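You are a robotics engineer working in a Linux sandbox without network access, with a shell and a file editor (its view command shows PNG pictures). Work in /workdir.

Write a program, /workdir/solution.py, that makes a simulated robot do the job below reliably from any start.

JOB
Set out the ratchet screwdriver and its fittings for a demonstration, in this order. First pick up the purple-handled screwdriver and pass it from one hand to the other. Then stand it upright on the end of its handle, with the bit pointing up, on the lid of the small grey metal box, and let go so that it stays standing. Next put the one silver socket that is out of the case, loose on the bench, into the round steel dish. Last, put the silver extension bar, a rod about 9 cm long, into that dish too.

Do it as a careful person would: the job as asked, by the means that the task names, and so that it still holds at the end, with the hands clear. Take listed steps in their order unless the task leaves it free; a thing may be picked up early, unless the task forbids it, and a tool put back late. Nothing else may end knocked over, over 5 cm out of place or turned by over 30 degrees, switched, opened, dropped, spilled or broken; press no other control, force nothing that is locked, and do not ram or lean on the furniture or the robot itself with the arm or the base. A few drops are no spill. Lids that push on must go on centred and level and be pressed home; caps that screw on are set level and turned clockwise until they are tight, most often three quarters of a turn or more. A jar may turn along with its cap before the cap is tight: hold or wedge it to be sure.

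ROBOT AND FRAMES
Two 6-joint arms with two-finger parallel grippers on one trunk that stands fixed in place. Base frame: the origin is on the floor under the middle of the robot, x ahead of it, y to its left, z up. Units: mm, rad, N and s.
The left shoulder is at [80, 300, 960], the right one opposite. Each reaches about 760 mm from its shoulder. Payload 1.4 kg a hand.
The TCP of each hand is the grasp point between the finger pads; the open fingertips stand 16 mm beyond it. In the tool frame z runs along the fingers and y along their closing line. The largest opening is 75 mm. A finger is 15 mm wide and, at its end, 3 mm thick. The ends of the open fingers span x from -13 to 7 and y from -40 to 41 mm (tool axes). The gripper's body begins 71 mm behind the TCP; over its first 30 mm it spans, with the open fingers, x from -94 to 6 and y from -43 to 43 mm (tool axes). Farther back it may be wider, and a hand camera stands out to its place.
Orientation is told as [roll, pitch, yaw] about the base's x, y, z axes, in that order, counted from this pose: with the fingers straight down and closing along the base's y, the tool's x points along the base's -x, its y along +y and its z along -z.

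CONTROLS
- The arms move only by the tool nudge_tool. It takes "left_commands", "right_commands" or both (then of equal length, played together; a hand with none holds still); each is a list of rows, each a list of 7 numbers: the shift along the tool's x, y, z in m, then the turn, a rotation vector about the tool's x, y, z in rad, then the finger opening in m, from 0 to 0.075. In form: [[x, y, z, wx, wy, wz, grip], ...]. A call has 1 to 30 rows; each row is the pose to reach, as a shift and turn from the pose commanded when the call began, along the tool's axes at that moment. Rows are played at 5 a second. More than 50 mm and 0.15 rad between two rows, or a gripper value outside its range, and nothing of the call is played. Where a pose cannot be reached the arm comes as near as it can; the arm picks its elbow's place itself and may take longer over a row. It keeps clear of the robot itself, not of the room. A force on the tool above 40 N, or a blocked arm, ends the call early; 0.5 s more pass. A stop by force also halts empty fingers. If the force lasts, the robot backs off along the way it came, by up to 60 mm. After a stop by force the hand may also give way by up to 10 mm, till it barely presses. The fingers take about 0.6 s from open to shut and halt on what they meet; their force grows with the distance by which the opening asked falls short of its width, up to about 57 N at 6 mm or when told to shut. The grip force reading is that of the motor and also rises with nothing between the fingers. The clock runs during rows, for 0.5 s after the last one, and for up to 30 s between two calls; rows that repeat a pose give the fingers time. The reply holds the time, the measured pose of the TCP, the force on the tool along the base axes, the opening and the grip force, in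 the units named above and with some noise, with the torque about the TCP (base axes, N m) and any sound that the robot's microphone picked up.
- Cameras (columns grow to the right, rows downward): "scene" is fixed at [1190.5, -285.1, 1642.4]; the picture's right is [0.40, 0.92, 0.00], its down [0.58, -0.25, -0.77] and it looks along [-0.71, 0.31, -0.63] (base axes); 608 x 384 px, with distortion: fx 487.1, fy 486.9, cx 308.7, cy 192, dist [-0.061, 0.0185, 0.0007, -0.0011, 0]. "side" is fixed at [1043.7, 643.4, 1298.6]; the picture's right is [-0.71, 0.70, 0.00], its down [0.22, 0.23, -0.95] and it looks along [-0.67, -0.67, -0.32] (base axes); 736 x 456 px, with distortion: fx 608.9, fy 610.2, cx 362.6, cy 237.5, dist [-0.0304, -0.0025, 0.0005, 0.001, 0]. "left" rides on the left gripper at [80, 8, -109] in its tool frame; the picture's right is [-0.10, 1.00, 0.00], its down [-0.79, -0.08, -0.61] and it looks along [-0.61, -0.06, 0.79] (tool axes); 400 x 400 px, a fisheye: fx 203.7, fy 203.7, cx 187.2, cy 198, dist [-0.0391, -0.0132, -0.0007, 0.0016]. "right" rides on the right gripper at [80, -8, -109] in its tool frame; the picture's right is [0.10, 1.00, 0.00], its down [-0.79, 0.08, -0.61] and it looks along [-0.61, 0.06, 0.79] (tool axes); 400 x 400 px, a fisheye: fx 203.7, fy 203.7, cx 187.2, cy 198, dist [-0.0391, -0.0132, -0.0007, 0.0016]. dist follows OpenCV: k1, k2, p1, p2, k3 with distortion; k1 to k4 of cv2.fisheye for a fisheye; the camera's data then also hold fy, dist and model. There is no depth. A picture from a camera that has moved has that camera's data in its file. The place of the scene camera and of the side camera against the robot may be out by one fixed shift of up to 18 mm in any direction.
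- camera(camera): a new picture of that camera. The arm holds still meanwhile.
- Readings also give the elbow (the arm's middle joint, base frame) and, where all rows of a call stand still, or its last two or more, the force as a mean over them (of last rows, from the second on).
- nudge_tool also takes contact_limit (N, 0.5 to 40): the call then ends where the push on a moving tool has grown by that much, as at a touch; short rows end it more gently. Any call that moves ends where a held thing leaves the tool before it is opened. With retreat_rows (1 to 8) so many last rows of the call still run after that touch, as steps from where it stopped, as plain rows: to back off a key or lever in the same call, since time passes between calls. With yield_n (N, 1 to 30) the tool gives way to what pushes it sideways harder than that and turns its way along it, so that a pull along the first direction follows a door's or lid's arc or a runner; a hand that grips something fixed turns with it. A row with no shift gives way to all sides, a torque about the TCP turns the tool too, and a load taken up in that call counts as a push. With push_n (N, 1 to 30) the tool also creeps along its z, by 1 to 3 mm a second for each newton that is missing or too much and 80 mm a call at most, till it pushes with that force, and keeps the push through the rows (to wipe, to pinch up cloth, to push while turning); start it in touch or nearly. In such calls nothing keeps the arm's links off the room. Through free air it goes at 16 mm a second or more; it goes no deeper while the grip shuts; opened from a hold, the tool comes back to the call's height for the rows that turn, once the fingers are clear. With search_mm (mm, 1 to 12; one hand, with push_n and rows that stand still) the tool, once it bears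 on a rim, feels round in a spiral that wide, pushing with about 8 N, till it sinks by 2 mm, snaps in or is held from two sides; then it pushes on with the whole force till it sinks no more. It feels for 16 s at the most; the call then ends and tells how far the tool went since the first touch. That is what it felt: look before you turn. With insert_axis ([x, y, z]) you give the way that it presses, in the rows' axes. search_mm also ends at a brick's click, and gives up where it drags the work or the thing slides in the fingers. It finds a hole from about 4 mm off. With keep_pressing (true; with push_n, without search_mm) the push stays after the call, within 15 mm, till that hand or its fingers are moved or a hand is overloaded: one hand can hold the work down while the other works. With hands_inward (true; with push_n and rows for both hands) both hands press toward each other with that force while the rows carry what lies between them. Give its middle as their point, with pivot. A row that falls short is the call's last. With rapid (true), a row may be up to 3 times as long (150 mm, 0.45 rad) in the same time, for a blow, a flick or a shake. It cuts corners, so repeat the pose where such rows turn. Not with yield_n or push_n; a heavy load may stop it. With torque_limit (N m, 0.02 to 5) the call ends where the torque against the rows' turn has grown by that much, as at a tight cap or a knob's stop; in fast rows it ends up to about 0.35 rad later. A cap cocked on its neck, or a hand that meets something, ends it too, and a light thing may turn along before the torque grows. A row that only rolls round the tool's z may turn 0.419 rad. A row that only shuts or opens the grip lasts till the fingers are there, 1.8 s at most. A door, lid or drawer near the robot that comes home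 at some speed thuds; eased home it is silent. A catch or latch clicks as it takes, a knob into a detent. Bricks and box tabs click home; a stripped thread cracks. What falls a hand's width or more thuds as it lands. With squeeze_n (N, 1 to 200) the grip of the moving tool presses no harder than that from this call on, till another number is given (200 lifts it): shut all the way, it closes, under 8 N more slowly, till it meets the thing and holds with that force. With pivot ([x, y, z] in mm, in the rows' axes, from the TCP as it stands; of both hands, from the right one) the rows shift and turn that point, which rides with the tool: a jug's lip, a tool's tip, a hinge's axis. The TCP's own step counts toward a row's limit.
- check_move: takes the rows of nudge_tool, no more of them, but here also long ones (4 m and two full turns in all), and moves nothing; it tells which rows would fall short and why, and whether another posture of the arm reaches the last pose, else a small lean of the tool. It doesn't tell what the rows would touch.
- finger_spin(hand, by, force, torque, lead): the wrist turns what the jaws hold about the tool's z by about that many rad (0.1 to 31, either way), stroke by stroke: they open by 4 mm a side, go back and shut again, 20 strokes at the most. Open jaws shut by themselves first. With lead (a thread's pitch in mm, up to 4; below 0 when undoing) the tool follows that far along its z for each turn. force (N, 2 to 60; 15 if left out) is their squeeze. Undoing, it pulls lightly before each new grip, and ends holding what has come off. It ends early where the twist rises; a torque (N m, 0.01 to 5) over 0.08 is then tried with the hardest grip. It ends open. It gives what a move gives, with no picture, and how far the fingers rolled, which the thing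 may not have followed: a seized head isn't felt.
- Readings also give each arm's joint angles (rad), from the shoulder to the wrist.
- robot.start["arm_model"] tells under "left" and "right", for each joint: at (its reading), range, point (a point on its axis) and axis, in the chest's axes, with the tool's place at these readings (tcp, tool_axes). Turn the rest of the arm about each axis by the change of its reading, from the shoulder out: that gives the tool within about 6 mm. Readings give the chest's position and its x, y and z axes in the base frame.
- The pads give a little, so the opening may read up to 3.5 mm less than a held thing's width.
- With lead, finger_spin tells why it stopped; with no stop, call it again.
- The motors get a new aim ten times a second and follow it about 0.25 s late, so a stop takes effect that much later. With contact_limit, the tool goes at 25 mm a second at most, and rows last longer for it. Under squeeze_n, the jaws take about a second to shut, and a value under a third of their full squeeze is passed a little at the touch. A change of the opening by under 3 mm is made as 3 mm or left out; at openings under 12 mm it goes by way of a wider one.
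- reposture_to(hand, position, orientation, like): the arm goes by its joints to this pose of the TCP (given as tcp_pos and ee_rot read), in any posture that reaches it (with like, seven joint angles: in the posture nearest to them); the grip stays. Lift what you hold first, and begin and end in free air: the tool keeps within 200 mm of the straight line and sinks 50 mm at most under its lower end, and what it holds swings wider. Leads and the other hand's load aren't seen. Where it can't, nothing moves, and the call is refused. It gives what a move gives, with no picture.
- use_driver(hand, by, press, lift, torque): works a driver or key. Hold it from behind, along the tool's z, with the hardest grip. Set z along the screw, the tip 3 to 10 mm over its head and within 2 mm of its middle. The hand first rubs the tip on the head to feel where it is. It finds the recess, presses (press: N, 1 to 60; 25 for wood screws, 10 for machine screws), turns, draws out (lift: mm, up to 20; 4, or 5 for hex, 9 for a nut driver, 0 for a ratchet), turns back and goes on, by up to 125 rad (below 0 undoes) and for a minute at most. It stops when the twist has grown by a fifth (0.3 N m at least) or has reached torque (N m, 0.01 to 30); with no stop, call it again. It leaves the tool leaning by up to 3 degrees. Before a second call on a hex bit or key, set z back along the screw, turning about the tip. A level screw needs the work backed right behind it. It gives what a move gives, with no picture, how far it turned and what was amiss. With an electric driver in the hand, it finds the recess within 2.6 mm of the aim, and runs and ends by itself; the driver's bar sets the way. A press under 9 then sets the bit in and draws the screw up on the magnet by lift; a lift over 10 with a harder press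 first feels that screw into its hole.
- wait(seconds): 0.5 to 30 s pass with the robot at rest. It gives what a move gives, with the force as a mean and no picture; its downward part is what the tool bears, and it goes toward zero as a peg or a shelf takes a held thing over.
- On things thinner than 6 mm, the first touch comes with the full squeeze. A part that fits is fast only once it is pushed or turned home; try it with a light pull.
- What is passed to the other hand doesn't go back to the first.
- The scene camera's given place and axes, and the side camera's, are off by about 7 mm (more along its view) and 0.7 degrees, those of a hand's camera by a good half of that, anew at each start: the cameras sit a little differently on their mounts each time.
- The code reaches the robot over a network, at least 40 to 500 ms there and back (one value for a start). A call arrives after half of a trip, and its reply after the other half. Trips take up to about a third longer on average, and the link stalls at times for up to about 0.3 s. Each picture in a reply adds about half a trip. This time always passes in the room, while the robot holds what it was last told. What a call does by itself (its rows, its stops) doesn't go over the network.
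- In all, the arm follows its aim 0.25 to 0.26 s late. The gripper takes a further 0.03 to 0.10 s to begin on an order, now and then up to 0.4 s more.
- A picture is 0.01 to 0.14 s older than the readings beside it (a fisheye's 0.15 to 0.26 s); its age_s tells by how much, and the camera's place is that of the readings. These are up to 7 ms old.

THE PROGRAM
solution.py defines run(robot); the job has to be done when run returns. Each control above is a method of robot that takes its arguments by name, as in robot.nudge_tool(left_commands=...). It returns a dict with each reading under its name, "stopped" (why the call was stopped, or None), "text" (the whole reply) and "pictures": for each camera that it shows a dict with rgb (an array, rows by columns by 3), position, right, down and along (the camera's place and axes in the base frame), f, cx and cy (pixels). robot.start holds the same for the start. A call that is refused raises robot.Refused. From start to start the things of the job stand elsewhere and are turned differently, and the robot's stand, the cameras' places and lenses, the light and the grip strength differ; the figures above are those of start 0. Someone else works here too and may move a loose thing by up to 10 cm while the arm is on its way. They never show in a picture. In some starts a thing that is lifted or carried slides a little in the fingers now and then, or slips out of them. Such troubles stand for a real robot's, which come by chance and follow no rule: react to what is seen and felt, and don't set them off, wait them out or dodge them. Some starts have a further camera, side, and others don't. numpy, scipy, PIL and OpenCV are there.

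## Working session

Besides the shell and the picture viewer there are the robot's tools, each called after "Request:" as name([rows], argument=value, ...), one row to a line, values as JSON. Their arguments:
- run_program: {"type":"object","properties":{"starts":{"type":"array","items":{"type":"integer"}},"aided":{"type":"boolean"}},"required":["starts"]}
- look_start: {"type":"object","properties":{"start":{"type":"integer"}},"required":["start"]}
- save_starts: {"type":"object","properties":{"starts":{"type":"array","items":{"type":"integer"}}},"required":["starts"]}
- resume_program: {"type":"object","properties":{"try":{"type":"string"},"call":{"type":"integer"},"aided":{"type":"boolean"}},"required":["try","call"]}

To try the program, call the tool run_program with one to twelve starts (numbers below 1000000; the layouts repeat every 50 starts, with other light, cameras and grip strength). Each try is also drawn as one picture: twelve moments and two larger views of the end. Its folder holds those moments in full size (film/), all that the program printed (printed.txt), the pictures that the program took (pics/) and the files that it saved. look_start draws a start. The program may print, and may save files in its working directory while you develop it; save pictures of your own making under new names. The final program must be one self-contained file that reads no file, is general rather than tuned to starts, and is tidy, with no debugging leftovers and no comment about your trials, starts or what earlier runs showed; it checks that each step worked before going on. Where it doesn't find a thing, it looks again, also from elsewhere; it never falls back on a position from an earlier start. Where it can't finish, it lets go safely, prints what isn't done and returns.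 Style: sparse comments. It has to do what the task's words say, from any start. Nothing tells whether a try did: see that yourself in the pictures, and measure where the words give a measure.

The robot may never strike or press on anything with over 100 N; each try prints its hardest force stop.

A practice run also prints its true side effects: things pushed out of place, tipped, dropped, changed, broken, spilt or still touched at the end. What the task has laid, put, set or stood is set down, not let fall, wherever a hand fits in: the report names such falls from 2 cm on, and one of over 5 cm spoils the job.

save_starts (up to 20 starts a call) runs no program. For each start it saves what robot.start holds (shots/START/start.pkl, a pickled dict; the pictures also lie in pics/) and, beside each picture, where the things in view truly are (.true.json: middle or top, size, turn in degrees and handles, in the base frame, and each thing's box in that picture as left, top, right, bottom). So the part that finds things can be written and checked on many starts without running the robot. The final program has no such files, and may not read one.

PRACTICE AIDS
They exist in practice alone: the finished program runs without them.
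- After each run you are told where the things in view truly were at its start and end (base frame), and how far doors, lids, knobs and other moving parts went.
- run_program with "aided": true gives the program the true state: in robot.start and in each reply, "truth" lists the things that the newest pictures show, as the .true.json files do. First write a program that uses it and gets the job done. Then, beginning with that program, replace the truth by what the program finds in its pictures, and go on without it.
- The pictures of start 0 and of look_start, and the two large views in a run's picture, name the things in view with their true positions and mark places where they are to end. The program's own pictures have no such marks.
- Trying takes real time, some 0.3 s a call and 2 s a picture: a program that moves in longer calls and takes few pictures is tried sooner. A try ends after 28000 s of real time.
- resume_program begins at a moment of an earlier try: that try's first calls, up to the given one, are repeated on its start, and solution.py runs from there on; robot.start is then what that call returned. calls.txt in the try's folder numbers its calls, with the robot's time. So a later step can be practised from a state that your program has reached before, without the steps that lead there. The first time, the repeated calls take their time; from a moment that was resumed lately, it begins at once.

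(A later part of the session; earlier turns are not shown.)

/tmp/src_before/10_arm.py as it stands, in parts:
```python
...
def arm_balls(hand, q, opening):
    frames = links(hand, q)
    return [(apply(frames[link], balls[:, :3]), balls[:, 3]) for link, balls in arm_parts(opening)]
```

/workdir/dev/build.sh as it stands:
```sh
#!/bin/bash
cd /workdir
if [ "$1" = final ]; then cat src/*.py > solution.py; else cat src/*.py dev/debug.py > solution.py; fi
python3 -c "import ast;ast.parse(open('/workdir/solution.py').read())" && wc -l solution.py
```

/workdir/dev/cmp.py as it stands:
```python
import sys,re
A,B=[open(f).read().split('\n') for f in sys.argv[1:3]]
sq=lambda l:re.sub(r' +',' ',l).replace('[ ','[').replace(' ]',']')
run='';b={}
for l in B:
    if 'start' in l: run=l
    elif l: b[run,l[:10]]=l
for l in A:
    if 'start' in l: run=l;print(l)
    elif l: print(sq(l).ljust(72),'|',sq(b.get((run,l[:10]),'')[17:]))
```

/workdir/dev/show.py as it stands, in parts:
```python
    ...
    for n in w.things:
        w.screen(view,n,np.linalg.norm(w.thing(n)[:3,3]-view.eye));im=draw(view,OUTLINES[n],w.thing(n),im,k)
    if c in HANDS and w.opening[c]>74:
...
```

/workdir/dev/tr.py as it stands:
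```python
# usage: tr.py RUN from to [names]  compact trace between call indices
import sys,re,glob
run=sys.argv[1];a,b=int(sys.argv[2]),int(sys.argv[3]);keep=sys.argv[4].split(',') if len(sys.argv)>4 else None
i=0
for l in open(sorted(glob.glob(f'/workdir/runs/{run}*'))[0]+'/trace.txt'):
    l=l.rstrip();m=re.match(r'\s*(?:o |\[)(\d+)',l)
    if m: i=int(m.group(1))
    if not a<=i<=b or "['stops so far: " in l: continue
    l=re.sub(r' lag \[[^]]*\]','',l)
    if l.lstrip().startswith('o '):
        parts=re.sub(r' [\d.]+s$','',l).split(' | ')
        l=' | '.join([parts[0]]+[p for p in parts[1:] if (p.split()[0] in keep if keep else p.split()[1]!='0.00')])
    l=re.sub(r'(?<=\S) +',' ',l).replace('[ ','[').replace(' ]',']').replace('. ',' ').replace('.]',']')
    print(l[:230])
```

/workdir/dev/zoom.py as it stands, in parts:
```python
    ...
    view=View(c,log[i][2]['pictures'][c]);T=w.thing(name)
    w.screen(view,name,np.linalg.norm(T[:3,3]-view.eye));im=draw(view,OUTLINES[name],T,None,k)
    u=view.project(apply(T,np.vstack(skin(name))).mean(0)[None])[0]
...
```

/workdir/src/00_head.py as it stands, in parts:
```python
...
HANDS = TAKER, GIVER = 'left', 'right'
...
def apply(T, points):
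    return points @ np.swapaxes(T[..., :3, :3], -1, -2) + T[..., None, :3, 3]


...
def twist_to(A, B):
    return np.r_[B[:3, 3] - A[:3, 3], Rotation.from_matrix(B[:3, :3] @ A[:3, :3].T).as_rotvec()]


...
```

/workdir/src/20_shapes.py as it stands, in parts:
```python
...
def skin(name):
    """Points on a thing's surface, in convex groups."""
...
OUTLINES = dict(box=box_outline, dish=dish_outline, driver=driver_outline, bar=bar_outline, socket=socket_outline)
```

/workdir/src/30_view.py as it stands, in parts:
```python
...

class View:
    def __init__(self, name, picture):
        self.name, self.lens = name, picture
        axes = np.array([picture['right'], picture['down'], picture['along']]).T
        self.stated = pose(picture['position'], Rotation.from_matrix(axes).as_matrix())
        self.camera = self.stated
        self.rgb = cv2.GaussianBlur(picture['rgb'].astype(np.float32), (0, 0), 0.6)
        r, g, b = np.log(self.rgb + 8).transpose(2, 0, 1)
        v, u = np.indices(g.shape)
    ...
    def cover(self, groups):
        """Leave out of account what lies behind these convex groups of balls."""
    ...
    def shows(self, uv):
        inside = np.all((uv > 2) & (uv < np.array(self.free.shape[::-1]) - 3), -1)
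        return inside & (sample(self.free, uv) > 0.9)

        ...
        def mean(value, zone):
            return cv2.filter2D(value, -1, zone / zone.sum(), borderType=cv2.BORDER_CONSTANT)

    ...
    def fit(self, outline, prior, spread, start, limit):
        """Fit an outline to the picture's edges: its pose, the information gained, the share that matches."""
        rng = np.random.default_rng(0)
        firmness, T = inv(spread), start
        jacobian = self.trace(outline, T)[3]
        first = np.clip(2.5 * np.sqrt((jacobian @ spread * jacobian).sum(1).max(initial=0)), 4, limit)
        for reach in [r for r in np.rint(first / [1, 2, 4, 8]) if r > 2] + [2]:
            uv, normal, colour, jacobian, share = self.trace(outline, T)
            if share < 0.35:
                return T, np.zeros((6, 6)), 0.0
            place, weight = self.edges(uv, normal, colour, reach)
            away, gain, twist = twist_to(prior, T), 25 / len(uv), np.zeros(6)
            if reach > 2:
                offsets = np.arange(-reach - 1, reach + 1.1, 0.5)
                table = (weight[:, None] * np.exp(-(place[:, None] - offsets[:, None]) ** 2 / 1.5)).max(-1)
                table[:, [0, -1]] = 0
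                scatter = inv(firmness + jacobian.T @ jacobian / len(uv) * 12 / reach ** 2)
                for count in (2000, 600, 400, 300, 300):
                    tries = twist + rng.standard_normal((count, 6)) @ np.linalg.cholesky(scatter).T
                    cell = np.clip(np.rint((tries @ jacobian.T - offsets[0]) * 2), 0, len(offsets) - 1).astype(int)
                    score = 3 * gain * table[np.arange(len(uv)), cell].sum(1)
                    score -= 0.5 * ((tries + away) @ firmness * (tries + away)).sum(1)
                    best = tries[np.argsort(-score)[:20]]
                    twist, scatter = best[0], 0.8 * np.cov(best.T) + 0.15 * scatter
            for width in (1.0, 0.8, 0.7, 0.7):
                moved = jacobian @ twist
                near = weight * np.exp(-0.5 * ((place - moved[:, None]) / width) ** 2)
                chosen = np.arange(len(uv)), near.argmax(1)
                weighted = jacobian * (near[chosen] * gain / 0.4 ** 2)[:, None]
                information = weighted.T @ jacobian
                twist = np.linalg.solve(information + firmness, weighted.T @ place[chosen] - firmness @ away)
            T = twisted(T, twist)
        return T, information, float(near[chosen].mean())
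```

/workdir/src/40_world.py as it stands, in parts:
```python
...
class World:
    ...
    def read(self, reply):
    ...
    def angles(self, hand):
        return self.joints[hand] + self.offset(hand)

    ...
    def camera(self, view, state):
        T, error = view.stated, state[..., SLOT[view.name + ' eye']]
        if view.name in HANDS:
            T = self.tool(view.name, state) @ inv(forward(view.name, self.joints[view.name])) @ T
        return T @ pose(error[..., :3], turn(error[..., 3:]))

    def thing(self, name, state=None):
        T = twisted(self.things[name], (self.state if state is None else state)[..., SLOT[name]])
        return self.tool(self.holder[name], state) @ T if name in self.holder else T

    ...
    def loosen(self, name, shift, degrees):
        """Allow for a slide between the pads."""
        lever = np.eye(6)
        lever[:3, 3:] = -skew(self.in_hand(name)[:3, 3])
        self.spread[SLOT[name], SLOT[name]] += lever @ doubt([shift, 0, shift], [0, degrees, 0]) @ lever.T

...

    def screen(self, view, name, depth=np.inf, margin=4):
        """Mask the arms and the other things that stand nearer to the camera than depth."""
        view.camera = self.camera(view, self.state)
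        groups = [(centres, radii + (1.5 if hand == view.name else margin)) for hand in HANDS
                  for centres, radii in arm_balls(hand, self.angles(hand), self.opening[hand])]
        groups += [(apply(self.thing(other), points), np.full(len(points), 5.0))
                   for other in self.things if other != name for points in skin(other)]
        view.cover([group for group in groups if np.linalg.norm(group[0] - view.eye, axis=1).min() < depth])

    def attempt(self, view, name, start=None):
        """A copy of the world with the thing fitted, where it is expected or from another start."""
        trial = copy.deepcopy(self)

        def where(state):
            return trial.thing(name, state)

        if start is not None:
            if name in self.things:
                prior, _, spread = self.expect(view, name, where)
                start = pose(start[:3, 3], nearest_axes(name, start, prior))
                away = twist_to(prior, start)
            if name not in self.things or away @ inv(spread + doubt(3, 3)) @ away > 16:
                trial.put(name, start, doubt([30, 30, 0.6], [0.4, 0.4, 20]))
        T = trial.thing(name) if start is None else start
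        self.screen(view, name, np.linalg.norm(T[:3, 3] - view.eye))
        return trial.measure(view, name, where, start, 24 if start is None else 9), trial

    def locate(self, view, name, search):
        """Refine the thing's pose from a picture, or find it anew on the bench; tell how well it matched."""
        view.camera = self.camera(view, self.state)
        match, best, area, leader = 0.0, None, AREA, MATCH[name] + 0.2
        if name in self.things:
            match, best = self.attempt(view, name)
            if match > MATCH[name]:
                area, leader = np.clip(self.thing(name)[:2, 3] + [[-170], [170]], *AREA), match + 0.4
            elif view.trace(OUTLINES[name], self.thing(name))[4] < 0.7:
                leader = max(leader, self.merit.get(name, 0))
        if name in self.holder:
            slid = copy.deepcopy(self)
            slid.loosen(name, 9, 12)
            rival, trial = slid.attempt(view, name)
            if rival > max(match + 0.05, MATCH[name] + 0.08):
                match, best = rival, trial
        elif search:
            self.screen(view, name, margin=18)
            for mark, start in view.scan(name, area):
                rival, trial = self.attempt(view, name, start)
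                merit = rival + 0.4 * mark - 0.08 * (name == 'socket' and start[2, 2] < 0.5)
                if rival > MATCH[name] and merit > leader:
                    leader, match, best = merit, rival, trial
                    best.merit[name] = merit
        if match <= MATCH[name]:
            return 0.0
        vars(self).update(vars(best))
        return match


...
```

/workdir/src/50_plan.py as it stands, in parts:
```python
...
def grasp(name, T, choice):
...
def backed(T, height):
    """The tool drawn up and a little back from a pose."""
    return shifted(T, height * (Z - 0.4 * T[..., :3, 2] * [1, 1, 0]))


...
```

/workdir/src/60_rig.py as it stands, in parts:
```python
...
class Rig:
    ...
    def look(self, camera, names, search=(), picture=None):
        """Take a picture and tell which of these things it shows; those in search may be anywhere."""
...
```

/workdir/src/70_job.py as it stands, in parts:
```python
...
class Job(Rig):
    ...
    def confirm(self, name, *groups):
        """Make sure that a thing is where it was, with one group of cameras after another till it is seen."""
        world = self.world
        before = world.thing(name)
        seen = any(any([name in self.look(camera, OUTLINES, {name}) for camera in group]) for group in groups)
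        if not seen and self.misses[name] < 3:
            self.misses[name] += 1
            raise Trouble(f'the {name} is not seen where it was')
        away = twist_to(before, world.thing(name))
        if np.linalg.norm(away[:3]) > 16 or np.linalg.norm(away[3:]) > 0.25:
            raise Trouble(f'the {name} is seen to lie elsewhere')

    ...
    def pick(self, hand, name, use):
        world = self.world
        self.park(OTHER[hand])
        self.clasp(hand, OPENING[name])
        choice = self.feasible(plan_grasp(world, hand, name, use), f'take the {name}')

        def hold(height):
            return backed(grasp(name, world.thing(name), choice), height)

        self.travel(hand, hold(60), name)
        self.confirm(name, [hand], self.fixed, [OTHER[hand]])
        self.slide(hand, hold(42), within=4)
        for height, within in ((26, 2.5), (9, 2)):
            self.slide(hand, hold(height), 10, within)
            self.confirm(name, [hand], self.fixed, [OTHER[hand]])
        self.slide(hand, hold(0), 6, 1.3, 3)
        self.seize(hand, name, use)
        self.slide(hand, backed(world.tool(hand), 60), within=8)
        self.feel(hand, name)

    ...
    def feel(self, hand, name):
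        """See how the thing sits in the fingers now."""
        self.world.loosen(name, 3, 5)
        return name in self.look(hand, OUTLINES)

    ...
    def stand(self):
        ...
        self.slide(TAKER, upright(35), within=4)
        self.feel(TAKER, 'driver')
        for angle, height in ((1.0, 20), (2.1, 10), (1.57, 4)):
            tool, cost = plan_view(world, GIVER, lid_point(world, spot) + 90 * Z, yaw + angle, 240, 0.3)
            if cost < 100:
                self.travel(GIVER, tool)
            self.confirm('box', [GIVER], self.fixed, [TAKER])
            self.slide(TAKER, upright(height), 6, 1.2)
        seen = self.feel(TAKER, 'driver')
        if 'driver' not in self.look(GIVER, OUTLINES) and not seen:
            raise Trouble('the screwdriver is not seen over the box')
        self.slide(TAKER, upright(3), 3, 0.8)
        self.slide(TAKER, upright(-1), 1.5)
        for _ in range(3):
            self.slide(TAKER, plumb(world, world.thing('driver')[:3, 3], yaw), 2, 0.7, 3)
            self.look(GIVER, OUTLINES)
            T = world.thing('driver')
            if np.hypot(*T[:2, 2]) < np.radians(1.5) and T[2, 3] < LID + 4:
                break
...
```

```bash
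cd /workdir; grep -nE "Trouble|^ *\[" runs/012_start3/trace.txt | cut -c1-70 | tr -s ' ' | tr '\n' ';' | cut -c1-2500; echo; python3 dev/tr.py 012_start3 44 80 driver,box
```

```text
5:[0 t0] begin;12:[6 t15] set_driver;14: [6 t15] find driver;18: [8 t15] pick right driver offer;29: [19 t39] seize right driver offer;33: [23 t45] hand_over;50: [40 t78] seize left driver stand;57: [46 t86] stand;59: [47 t92] find box;80:Trouble: the screwdriver is not seen over the box.;81:[70 t132] clear;85:[73 t141] set_driver;86: [73 t141] stand;87: [73 t141] find box;112: [98 t180] release left driver;117:[102 t185] stow socket;118: [102 t185] find socket;122: [104 t185] pick left socket dish;134: [115 t212] seize left socket dish;138: [119 t217] deliver left socket;139: [119 t217] find dish;152: [132 t244] release left socket;156:[135 t248] stow bar;157: [135 t248] find bar;161: [137 t248] pick right bar;173: [151 t277] seize right bar;177: [155 t283] relay right bar left;183: [163 t299] release right bar;187: [166 t303] find bar;191: [168 t303] pick left bar dish;197:Trouble: the bar is seen to lie elsewhere.;198:[173 t323] clear;202:[177 t339] stow bar;203: [177 t339] find bar;207: [179 t339] pick left bar dish;212:Trouble: the bar is seen to lie elsewhere.;213:[183 t354] clear;217:[187 t368] stow bar;218: [187 t368] find bar;222: [189 t368] pick left bar dish;230:Trouble: the bar is seen to lie elsewhere.;231:[198 t390] clear;235:[202 t408] stow bar;236: [202 t408] find bar;240: [204 t408] pick left bar dish;245:Trouble: the bar is seen to lie elsewhere.;246:[208 t423] clear;250:[212 t438] stow bar;251: [212 t438] find bar;255: [214 t438] pick left bar dish;260:Trouble: the bar is seen to lie elsewhere.;261:[218 t452] clear;265:[222 t466] stow bar;266: [222 t466] find bar;270: [224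 t466] pick left bar dish;275:Trouble: the bar is seen to lie elsewhere.;276:[228 t481] clear;280:[232 t496] stow bar;281: [232 t496] find bar;285: [234 t496] pick left bar dish;290:Trouble: the bar is seen to lie elsewhere.;291:[238 t512] clear;295:[242 t528] stow bar;296: [242 t528] find bar;300: [244 t528] pick left bar dish;305:Trouble: the bar is seen to lie elsewhere.;306:[248 t544] abandon;307: [248 t544] clear;

  o 46 left | box 0.00 [0.6 -1.6 -0.3] | driver 0.46 [0.4 -2.2 -0.8]
 [46 t86] stand
   travel right x1 to [330 -330 1090] err [0.9 1.1 -1.8] [0.8 0.2 0] w 74.9 F [2 -1 0]
  [47 t92] find box
   o 48 scene | box 0.00 [0.6 -1.6 -0.3]
   o 49 side | box 0.57 [0.6 -1.6 -0.3]
  * plan_stand ((0, 0), np.float64(-0.7562008169141838)) 2.2
   travel left x1 to [476 101 1067] err [-0.8 -4.7 -2.6] [0.1 1.7 -1.2] w 32.3 F [5 -2 -1]
   slide left x2 to [476 101 1057] err [-0.6 1.1 3.1] [0.1 -0.7 0.3] w 32.3 F [0 0 1]
  o 53 left | box 0.79 [0.2 -1.6 -0.3] | driver 0.50 [0.8 -1.4 1.5] tilt[-2.7 0.9] true[-3.3 2.6] z978.6
  * plan_view [365.44 55.72 1080.37] 2.4
   travel right x1 to [365 56 1080] err [-1.1 -4.5 8.1] [0.1 -0.4 0.1] w 74.9 F [1 -1 1]
  o 55 right | box 0.62 [0.4 -1.6 -0.3] | driver 0.64 [1.1 -1.2 1.3] tilt[-3.5 1.9] true[-3.3 2.6] z978.6
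   slide left x3 to [481 98 1041] err [0.8 0.1 -0.6] [0.3 0.2 -0.1] w 32.3 F [-3 2 -4]
  * plan_view [458.27 4.77 1106.09] 0.0
   travel right x1 to [458 5 1106] err [1.1 1.3 -1.7] [-0.2 -0.1 -0.7] w 74.9 F [-6 -2 -4]
  o 60 right | box 0.63 [0.2 -1.8 -0.3] | driver 0.61 [-0.1 -3.2 -0.3] tilt[0.4 -0.3] true[0.4 0] z960.5
   slide left x4 to [481 97 1031] err [-0.7 0.1 -2] [0.1 0.1 0] w 32.3 F [-1 1 -2]
  * plan_view [417.15 29.74 1110.09] 0.0
   travel right x1 to [417 30 1110] err [1.8 0.4 -6.6] [-1 1 0.8] w 74.9 F [3 2 2]
  o 66 right | box 0.56 [0.3 -1.9 -0.4] | driver 0.42 [0.3 -0.2 0.7] tilt[0.3 -0.1] true[0 0.4] z950.5
   slide left x2 to [481 97 1025] err [0.8 0 0] [-0 0.3 0.2] w 32.3 F [0 1 1]
  o 69 left | box 0.58 [0.2 -2.3 -0.3] | driver 0.00 [0.5 -2.2 1.1] tilt[0.3 0.2] true[0 0.4] z946.5
  o 70 right | box 0.61 [0.3 -2.3 -0.3] | driver 0.00 [0.5 -2.2 1.2] tilt[0.3 0.2] true[0 0.4] z946.5
Trouble: the screwdriver is not seen over the box.
[70 t132] clear
  clasp right 75 -> 74.9
  slide right x1 to [407 16 1159] err [-1.8 -0 5.4] [0.9 -1 0] w 74.9 F [-2 -2 -4]
  travel right x1 to [330 -330 1090] err [2.8 -2.1 0.7] [-0.1 0.2 -0.6] w 74.9 F [2 0 2]
[73 t141] set_driver
 [73 t141] stand
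  [73 t141] find box
   o 74 scene | box 0.60 [0.3 -2.3 -0.3]
   o 75 side | box 0.61 [0.2 -2.3 -0.3]
  * plan_stand ((0, 0), np.float64(-0.5005241126861488)) 0.9
   travel left x1 to [481 97 1066] err [1.3 0.6 -12.8] [0.5 0.6 -0.4] w 32.3 F [1 1 -4]
   slide left x1 to [481 97 1056] err [0.5 -0.4 0.3] [0.2 0.3 0] w 32.3 F [2 0 -4]
  o 78 left | box 0.80 [-0.2 -2.3 -0.3] | driver 0.49 [0.4 -0.6 1.2] tilt[0.2 -0.4] true[0.4 0.4] z976.5
  * plan_view [380.75 31.47 1086.42] 1.9
   travel right x1 to [381 31 1086] err [-1.9 -2.1 3.6] [-0.2 -0.1 0.7] w 74.9 F [-0 -1 1]
  o 80 right | box 0.59 [-0.1 -2.1 -0.3] | driver 0.67 [0.5 -1 1.7] tilt[-0.1 -0.3] true[0 0] z976.5
   slide left x3 to [481 97 1041] err [0.2 -0.2 0.1] [-0.1 -0.2 0.1] w 32.3 F [0 1 -0]
  * plan_view [481.08 -6.74 1092.93] 0.2
   travel right x1 to [481 -7 1093] err [0.5 1.2 -3.4] [-0.7 -0 -0.7] w 74.9 F [-7 -1 -3]
```

```bash
cd /workdir; python3 dev/tr.py 012_start3 155 200 bar | cut -c1-150; OMP_NUM_THREADS=1 python3 dev/pts.py driver 130 2 012_start3:66,69,70; cp /tmp/show.png /tmp/s1.png
```

```text
  o 155 right | bar 0.00 [0.9 -1.4 1.4]
 [155 t283] relay right bar left
  * plan_relay [566.6 -117.35 -0.68] 3.4
   travel right x1 to [530 -87 981] err [1.2 1 16.4] [1.9 -1.6 0.1] w 10.3 F [-2 -3 -1]
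  o 157 right | bar 0.00 [-0.4 -4.9 1.2]
   slide right x3 to [538 -94 941] err [-0.1 -0.7 -1.9] [-0.4 0.2 -0.1] w 10.3 F [-2 -1 -3]
   slide right x3 to [542 -98 921] err [0 -0.5 1.2] [0.2 -0.1 0.1] w 10.3 F [5 3 1]
  [163 t299] release right bar
    clasp right 32 -> 32.3
   slide right x1 to [530 -88 982] err [1.2 -0.6 11.7] [1.3 -1.4 0.2] w 32.3 F [-5 -6 -3]
  o 166 right | bar 0.69 [3.8 -8.2 -2.1]
 [166 t303] find bar
  o 167 scene | bar 0.73 [0.7 -5.6 0.8]
  o 168 side | bar 0.63 [-1.1 2.6 -0.2]
 * plan_stow 47.8 left True
 [168 t303] pick left bar dish
   travel right x1 to [330 -330 1090] err [2.1 -0.8 -1.7] [0.2 1.9 -0.8] w 32.3 F [3 0 3]
   clasp left 32 -> 30.4
  * plan_grasp [24.02 -0.01 0.78 -0.12] 0.1
   travel left x2 to [525 -80 978] err [2 7.1 8.1] [-0.3 -0 0.7] w 30.4 F [-1 -0 1]
  o 173 left | bar 0.68 [3 -7.8 -0.4]
Trouble: the bar is seen to lie elsewhere.
[173 t323] clear
  clasp left 32 -> 30.4
  slide left x1 to [514 -62 1044] err [3.2 -1.5 -8] [0.3 0.3 -0.1] w 30.4 F [-3 3 -3]
  travel left x2 to [330 330 1090] err [1 -1.6 2.6] [0.5 -0.4 -0.8] w 30.4 F [0 -1 2]
[177 t339] stow bar
 [177 t339] find bar
  o 178 scene | bar 0.79 [0.5 -4 -0.1]
  o 179 side | bar 0.68 [-1.3 2.6 -0.2]
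 * plan_stow 46.6 left True
 [179 t339] pick left bar dish
   clasp left 32 -> 30.4
  * plan_grasp [24.05 0 0.78 -0.28] 0.1
   travel left x2 to [525 -80 978] err [1 4.8 4.6] [-0.3 0.4 0.9] w 30.4 F [-4 4 -1]
  o 183 left | bar 0.59 [2.9 -7.2 -0.3]
Trouble: the bar is seen to lie elsewhere.
[183 t354] clear
  clasp left 32 -> 30.4
  slide left x1 to [513 -65 1039] err [2.5 -2.1 -14.2] [0.6 0.6 -0.1] w 30.4 F [-1 0 -2]
  travel left x2 to [330 330 1090] err [-1.5 -2.5 1.8] [-0.4 0.2 -0.5] w 30.4 F [2 -0 2]
[187 t368] stow bar
 [187 t368] find bar
  o 188 scene | bar 0.77 [0.5 -3.9 -0.1]
  o 189 side | bar 0.69 [-1.2 2.5 -0.2]
 * plan_stow 45.9 left True
 [189 t368] pick left bar dish
   clasp left 32 -> 30.4
  * plan_grasp [24.05 0 0.78 -0.28] 0.1
   travel left x2 to [525 -80 978] err [1 -2.6 15.9] [-1.1 -1.6 0.5] w 30.4 F [-1 -0 2]
  o 193 left | bar 0.49 [-1.5 1.9 -0.2]
   slide left x2 to [530 -83 960] err [-0.2 0.5 -2.3] [0.2 0.2 0] w 30.4 F [-6 4 -2]
   slide left x2 to [534 -85 944] err [-0.2 0.4 -1.1] [-0 -0 0.1] w 30.4 F [-1 -1 1]
  o 198 left | bar 0.63 [4.5 -5.8 -0.4]
Trouble: the bar is seen to lie elsewhere.
[198 t390] clear
  clasp left 32 -> 30.4
  slide left x1 to [520 -75 1000] err [1 -0.5 -21.1] [1.2 1.5 -0.1] w 30.4 F [0 -1 -2]
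  travel left x2 to [330 330 1090] err [-2.2 1.3 7] [0.9 -1.4 -0.2] w 30.4 F [-1 -0 0]
```

View /tmp/s1.png

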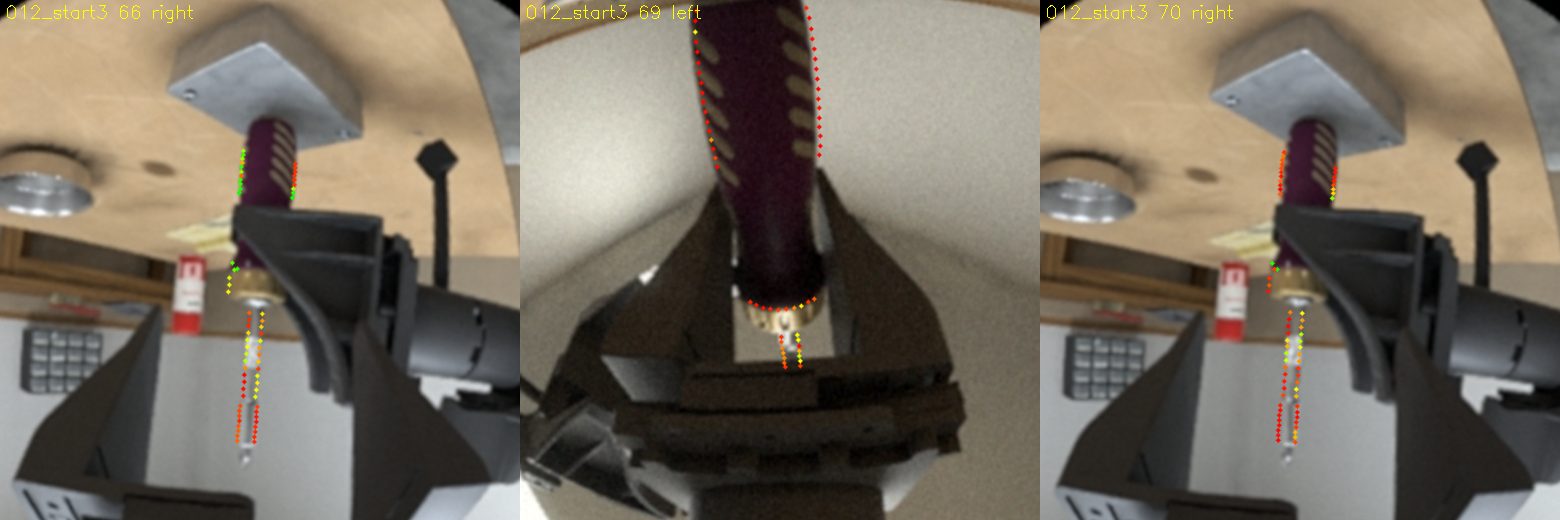

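```bash
cd /workdir; OMP_NUM_THREADS=1 python3 dev/pts.py bar 45 4 012_start3:166,167,168,173,193,198
```

```text
(no output)
```

View /tmp/show.png

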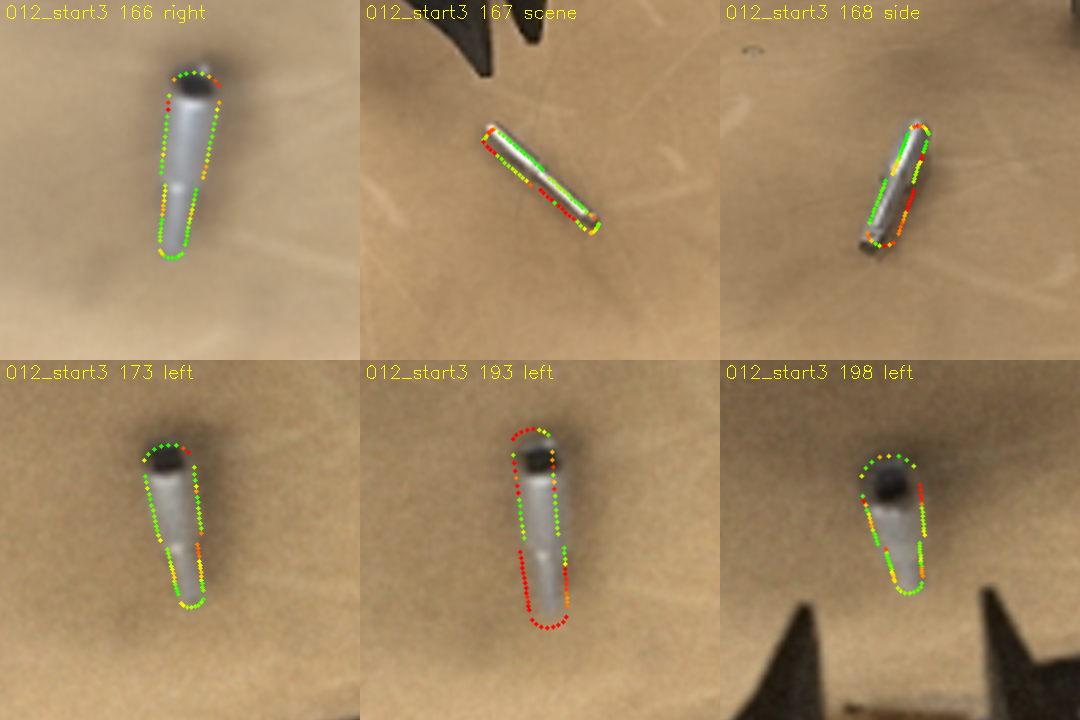

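```bash
cd /workdir; OMP_NUM_THREADS=1 python3 dev/est.py driver 012_start3 012_start2 > /tmp/before.txt; python3 - <<'EOF'
p='/workdir/src/70_job.py';s=open(p).read()
s=s.replace("""        away = twist_to(before, world.thing(name))
        if np.linalg.norm(away[:3]) > 16 or np.linalg.norm(away[3:]) > 0.25:
""","""        after = world.thing(name)
        if np.linalg.norm(after[:3, 3] - before[:3, 3]) > 18 or abs(after[:3, 2] @ before[:3, 2]) < 0.96:
""")
s=s.replace("""f'take the {name}')

        def hold(height):
            return backed(grasp(name, world.thing(name), choice), height)
""","""f'take the {name}')
        axis = world.thing(name)[:3, 2]

        def hold(height):
            T = world.thing(name)
            return backed(grasp(name, T, choice * [1, 1, 1, T[:3, 2] @ axis]), height)
""")
open(p,'w').write(s)

p='/workdir/src/40_world.py';s=open(p).read()
a=s.index("    def screen(");b=s.index("    def attempt(")
s=s[:a]+'''    def screen(self, view, name, T=None):
        """Mask the arms and the other things: those that may hide the thing at T, or for a search all of them."""
        view.camera = self.camera(view, self.state)
        groups = [(centres, radii + (1.5 if hand == view.name else 18 if T is None else 4)) for hand in HANDS
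                  for centres, radii in arm_balls(hand, self.angles(hand), self.opening[hand])]
        things = [(apply(self.thing(other), points), np.full(len(points), 5.0))
                  for other in self.things if other != name for points in skin(other)]
        if T is None:
            return view.cover(groups + things)
        own = apply(T, np.vstack(skin(name)))
        groups += [group for group in things if group[0][:, 2].max() > own[:, 2].mean()]
        depth = np.linalg.norm(own - view.eye, axis=1).mean()
        view.cover([group for group in groups if np.linalg.norm(group[0] - view.eye, axis=1).min() < depth])

'''+s[b:]
s=s.replace("""        T = trial.thing(name) if start is None else start
        self.screen(view, name, np.linalg.norm(T[:3, 3] - view.eye))
""","""        self.screen(view, name, trial.thing(name) if start is None else start)
""")
s=s.replace("self.screen(view, name, margin=18)","self.screen(view, name)")
open(p,'w').write(s)

p='/workdir/src/30_view.py';s=open(p).read()
s=s.replace("""        first = np.clip(2.5 * np.sqrt((jacobian @ spread * jacobian).sum(1).max(initial=0)), 4, limit)
        for reach in [r for r in np.rint(first / [1, 2, 4, 8]) if r > 2] + [2]:
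""","""        first = np.clip(2.5 * np.sqrt((jacobian @ spread * jacobian).sum(1).max(initial=0)), 4, limit)
        last = np.rint(2 * blur(jacobian).max(initial=1))
        for reach in [r for r in np.rint(first / [1, 2, 4, 8]) if r > last] + [last]:
""")
s=s.replace("""            if reach > 2:
""","""            slack = blur(jacobian)[:, None]
            if reach > last:
""")
s=s.replace("""np.exp(-(place[:, None] - offsets[:, None]) ** 2 / 1.5)).max(-1)""","""np.exp(-(place[:, None] - offsets[:, None]) ** 2 / 1.5 / slack[..., None] ** 2)).max(-1)""")
s=s.replace("""/ width) ** 2)""","""/ (width * slack)) ** 2)""")
s=s.replace("""jacobian * (near[chosen] * gain / 0.4 ** 2)[:, None]""","""jacobian * near[chosen][:, None] * gain / (0.4 * slack) ** 2""")
s=s.replace("""class View:""",'''def blur(jacobian):
    """By what factor an edge is less certain for being so close that a shape's own error shows."""
    return np.hypot(0.95, 0.5 * np.linalg.norm(jacobian[:, :3], axis=1))


class View:''')
open(p,'w').write(s)
EOF
sed -i 's/w.screen(view,name,np.linalg.norm(T\[:3,3\]-view.eye))/w.screen(view,name,T)/; s/w.screen(view,n,np.linalg.norm(w.thing(n)\[:3,3\]-view.eye))/w.screen(view,n,w.thing(n))/' dev/*.py
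OMP_NUM_THREADS=1 python3 dev/est.py driver 012_start3 012_start2 > /tmp/after.txt;python3 dev/cmp.py /tmp/before.txt /tmp/after.txt | grep -v -E "scene|side" | cut -c1-140 | awk '$1<103 || /start/'
```

```text
012_start3
 5 left - m 0.48 sh 1.00 e [2.7 -4.2 -0.2] ax [-0. 1.1 -0.1]             | m 0.47 sh 1.00 e [2.4 -8.7 -0.2] ax [-0. 1.8 -0.1]
 6 right - m 0.55 sh 1.00 e [1.5 -2.6 -0.1] ax [-0. 0.9 -0.1]            | m 0.56 sh 1.00 e [1.6 -4.8 -0.2] ax [-0. 1.5 -0.1]
 11 right - m 0.55 sh 1.00 e [1.5 -3.8 -0.1] ax [-0. 0.9 -0.1]           | m 0.57 sh 1.00 e [1.4 -5.7 -0.2] ax [-0. 1.4 -0.1]
 14 right - m 0.55 sh 1.00 e [2.8 -3.9 -0.1] ax [-0. 0.8 -0.]            | m 0.55 sh 1.00 e [2.7 -5.5 -0.2] ax [-0. 1.4 -0.]
 16 right - m 0.50 sh 1.00 e [3.6 -3.8 -0.1] ax [-0. 0.8 0.]             | m 0.53 sh 1.00 e [3.6 -5.4 -0.2] ax [-0. 1.3 0.]
 23 right right m 0.61 sh 0.76 e [3.2 -3.3 0.2] ax [-0. 0.4 -0.2]        | m 0.61 sh 0.60 e [2.9 -4.4 0.5] ax [-0. 0.4 -0.2]
 27 right right m 0.53 sh 0.79 e [5.6 -3. 0.8] ax [-0.1 0.2 0.4]         | m 0.51 sh 0.63 e [6.7 -2.9 1.] ax [-0.1 0.2 0.5]
 29 left right m 0.52 sh 0.90 e [1.7 -3. -1.1] ax [-0.3 0.2 0.8]         | m 0.55 sh 0.79 e [2.3 -2.7 -1.] ax [-0.3 0.2 0.8]
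 32 left right m 0.53 sh 0.89 e [2.4 -3.1 0.] ax [-0.1 0. 0.4]           | m 0.58 sh 0.78 e [2.6 -3.2 0.7] ax [-0.1 0.4 0.4]
 36 left right m 0.52 sh 0.72 e [2. -3.5 -0.8] ax [-0.2 0.1 0.7]         | m 0.58 sh 0.61 e [2.1 -3.6 -0.4] ax [-0.2 0.4 0.7]
 46 left left m 0.46 sh 0.66 e [0. -2.7 -0.3] ax [0.4 -2.9 -1.8]         | m 0.48 sh 0.66 e [0.1 -1.9 0.4] ax [0.4 -3. -1.8]
 53 left left m 0.50 sh 0.57 e [0.8 -1.4 1.5] ax [0.6 -1.7 0.1]          | m 0.46 sh 0.67 e [0.4 -0.6 0.] ax [4. -4.7 0.1]
 55 right left m 0.64 sh 0.67 e [1.2 -1.4 1.4] ax [-0.2 -0.6 0.]         | m 0.64 sh 0.67 e [2.5 -2.3 0.4] ax [0.4 -0.5 0.]
 60 right left m 0.61 sh 0.50 e [-0.1 -3.2 -0.3] ax [0. -0.3 -0.]        | m 0.67 sh 0.85 e [0.6 -4.2 1.3] ax [0.1 0. -0.]
 66 right left m 0.42 sh 0.49 e [0.3 -0.2 0.7] ax [0.3 -0.4 0.]          | m 0.51 sh 0.75 e [0.4 -1.1 0.5] ax [0.6 -0.2 -0.]
 69 left left m 0.00 sh 0.43 e [0.8 -1.9 0.6] ax [0.2 -0.3 0.]           | m 0.48 sh 0.55 e [-1.4 1.2 0.6] ax [0.9 -0.7 -0.]
 70 right left m 0.00 sh 0.49 e [0.5 -2.2 1.2] ax [0.3 -0.2 0.]          | m 0.46 sh 0.73 e [-0.6 -0.1 0.8] ax [0.8 -0.3 -0.]
 78 left left m 0.49 sh 0.56 e [0.4 -0.6 1.2] ax [-0.2 -0.8 0.]          | m 0.51 sh 0.57 e [-0.3 -0.8 1.6] ax [0. -0.6 0.]
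 80 right left m 0.67 sh 0.66 e [0.6 -1.2 1.8] ax [-0.1 -0.3 -0.]        | m 0.67 sh 0.66 e [0.2 -1.5 2.1] ax [0.2 -0.1 -0.]
 85 right left m 0.61 sh 0.53 e [-0.8 -0.9 -0.5] ax [-0.1 -0.5 0.]       | m 0.61 sh 0.68 e [-0.8 -1.3 1.5] ax [-0.1 -0.2 0.]
 88 right left m 0.47 sh 0.49 e [0.5 -0.6 1.1] ax [-0.4 -0.3 0.]         | m 0.53 sh 0.72 e [0.1 -1.3 1.] ax [-0.2 -0. 0.]
 90 left left m 0.00 sh 0.44 e [-0.8 -1. 1.5] ax [0.1 -0.4 0.]           | m 0.50 sh 0.55 e [-1.5 -1.4 1.6] ax [0.6 -0.4 -0.]
 91 right left m 0.47 sh 0.46 e [-1.7 -0.5 1.5] ax [0.7 -0.7 -0.]        | m 0.52 sh 0.72 e [-1.7 -1.2 1.7] ax [0.7 -0.4 -0.]
 98 right left m 0.51 sh 0.44 e [-0.4 -0.4 1.] ax [0.3 -0.7 0.]          | m 0.56 sh 0.72 e [-0.6 -1.3 0.6] ax [0.4 -0.4 0.]
 101 left - m 0.53 sh 0.86 e [-0.8 0. 1.5] ax [1.2 -1.2 -0.]             | m 0.55 sh 0.86 e [-1.1 -0.1 1.5] ax [0.9 -0.9 -0.]
 102 right - m 0.62 sh 0.75 e [-0.7 0.2 1.2] ax [0.4 -0.7 -0.]           | m 0.62 sh 0.75 e [-1. -0.2 0.9] ax [0.4 -0.5 -0.]
012_start2
 5 left - m 0.61 sh 1.00 e [0.3 -3.8 -0.] ax [-0. -0.5 0.4]              | m 0.61 sh 1.00 e [0.2 -3.7 -0.] ax [-0. -0.5 0.4]
 6 right - m 0.64 sh 1.00 e [1.3 -2.5 -0.1] ax [-0. -0.1 0.3]            | m 0.64 sh 1.00 e [1.2 -2.5 -0.1] ax [-0. -0.1 0.3]
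 11 right - m 0.60 sh 1.00 e [5.4 -3.1 -0.1] ax [-0. -0.2 0.4]           | m 0.61 sh 1.00 e [5.2 -3. -0.1] ax [-0. -0.2 0.4]
 14 right - m 0.59 sh 1.00 e [7. -3.1 -0.1] ax [-0. -0.1 0.4]            | m 0.59 sh 1.00 e [6.7 -3. -0.1] ax [-0. -0.2 0.4]
 16 right - m 0.59 sh 1.00 e [7.9 -3. -0.1] ax [-0. -0.2 0.4]            | m 0.61 sh 1.00 e [7.7 -2.9 -0.1] ax [-0. -0.2 0.4]
 23 right right m 0.58 sh 0.77 e [7.5 -3.4 1.5] ax [-0. -0. 0.3]         | m 0.56 sh 0.57 e [6.2 -3.3 2.1] ax [-0. 0.1 0.]
 27 right right m 0.47 sh 1.00 e [10.2 -0.4 1.] ax [0.1 -0.2 -0.3]       | m 0.49 sh 0.60 e [5.9 -2.9 1.7] ax [-0. 0.4 -0.6]
 29 left right m 0.61 sh 0.90 e [10.5 -2.3 1.6] ax [0.1 -0.3 -0.3]       | m 0.64 sh 0.78 e [9.1 -3.1 1.6] ax [0. -0.2 -0.1]
 32 left right m 0.59 sh 0.90 e [11. -1.8 1.7] ax [0.1 -0.3 -0.3]        | m 0.63 sh 0.78 e [10.1 -2.6 1.7] ax [0. -0.1 -0.1]
 35 left right m 0.55 sh 0.76 e [11.2 -1.5 0.6] ax [0. -0.3 0.1]         | m 0.62 sh 0.63 e [10.5 -2.6 0.4] ax [-0. 0. 0.4]
 45 left left m 0.51 sh 0.55 e [12.3 -1.3 0.9] ax [-0. 0.5 -0.5]         | m 0.54 sh 0.55 e [11.2 -2. 1.8] ax [-0. 0.5 -0.5]
 52 left left m 0.58 sh 0.53 e [10.8 1.5 1.2] ax [0.6 -0.7 -0.]          | m 0.60 sh 0.54 e [10.4 0.8 1.2] ax [0.5 -0.7 0.]
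 54 right left m 0.77 sh 0.64 e [10.7 0.6 1.5] ax [-0. -0.2 -0.]         | m 0.77 sh 0.64 e [10.5 0.2 1.6] ax [-0.1 -0.1 -0.]
 57 right left m 0.72 sh 0.54 e [9.5 -0.8 0.7] ax [0.1 -0.1 -0.]         | m 0.72 sh 0.64 e [9.4 -0.9 0.5] ax [0. -0.1 -0.]
 61 right left m 0.57 sh 0.49 e [9.2 -0.8 0.8] ax [0.2 -0.2 0.]          | m 0.63 sh 0.71 e [9.4 -0.9 1.1] ax [0.1 -0.2 0.]
 63 left left m 0.52 sh 0.44 e [9.4 -0.5 0.7] ax [0.3 -0.6 -0.]          | m 0.62 sh 0.55 e [9.5 -0.4 0.6] ax [0.2 -0.6 0.]
 64 right left m 0.55 sh 0.48 e [9. -0.3 0.4] ax [0.2 -0.6 0.]           | m 0.63 sh 0.71 e [9.2 -0.3 0.6] ax [0.2 -0.6 0.]
 68 right left m 0.53 sh 0.47 e [8.5 -0.3 0.8] ax [0.6 -0.8 0.]          | m 0.60 sh 0.72 e [8.6 -0.5 0.8] ax [0.6 -0.8 0.]
 71 left - m 0.56 sh 0.86 e [9.3 -0.1 0.8] ax [0.9 -1.3 -0.]             | m 0.63 sh 0.86 e [9.5 -0.3 1.] ax [0.9 -1.2 -0.]
 72 right - m 0.69 sh 0.76 e [9.3 -0.3 0.6] ax [0.3 -0.9 -0.]            | m 0.71 sh 0.76 e [9.4 -0.5 0.7] ax [0.3 -0.8 -0.]
 79 left - m 0.58 sh 0.74 e [9. 0.2 0.4] ax [0.5 -1. -0.]                | m 0.64 sh 0.89 e [9. 0. 0.6] ax [0.4 -0.9 -0.]
 84 left - m 0.56 sh 0.80 e [9.1 0.2 0.5] ax [0.4 -0.9 -0.]              | m 0.60 sh 0.90 e [9.1 0.1 0.4] ax [0.4 -0.8 -0.]
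 88 left - m 0.63 sh 0.93 e [9.1 0. 0.6] ax [0.4 -0.8 -0.]               | m 0.64 sh 0.93 e [9.1 -0.1 0.5] ax [0.4 -0.8 -0.]
 94 left - m 0.62 sh 0.84 e [8.9 0.3 0.7] ax [0.5 -0.8 -0.]              | m 0.64 sh 0.98 e [8.9 0.1 0.6] ax [0.5 -0.7 -0.]
 101 right - m 0.73 sh 0.83 e [9.2 0.8 0.5] ax [0.4 -1. -0.]             | m 0.73 sh 1.00 e [9.2 0.5 0.4] ax [0.4 -0.8 -0.]
```

```bash
cd /workdir; python3 - <<'EOF'
p='/workdir/src/70_job.py';s=open(p).read()
s=s.replace("""        seen = self.feel(TAKER, 'driver')
        if 'driver' not in self.look(GIVER, OUTLINES) and not seen:
""","""        world.loosen('driver', 2, 3)
        if not any('driver' in self.look(hand, OUTLINES) for hand in (GIVER, TAKER)):
""")
open(p,'w').write(s)
EOF
dev/build.sh
```

```text
1557 solution.py
```

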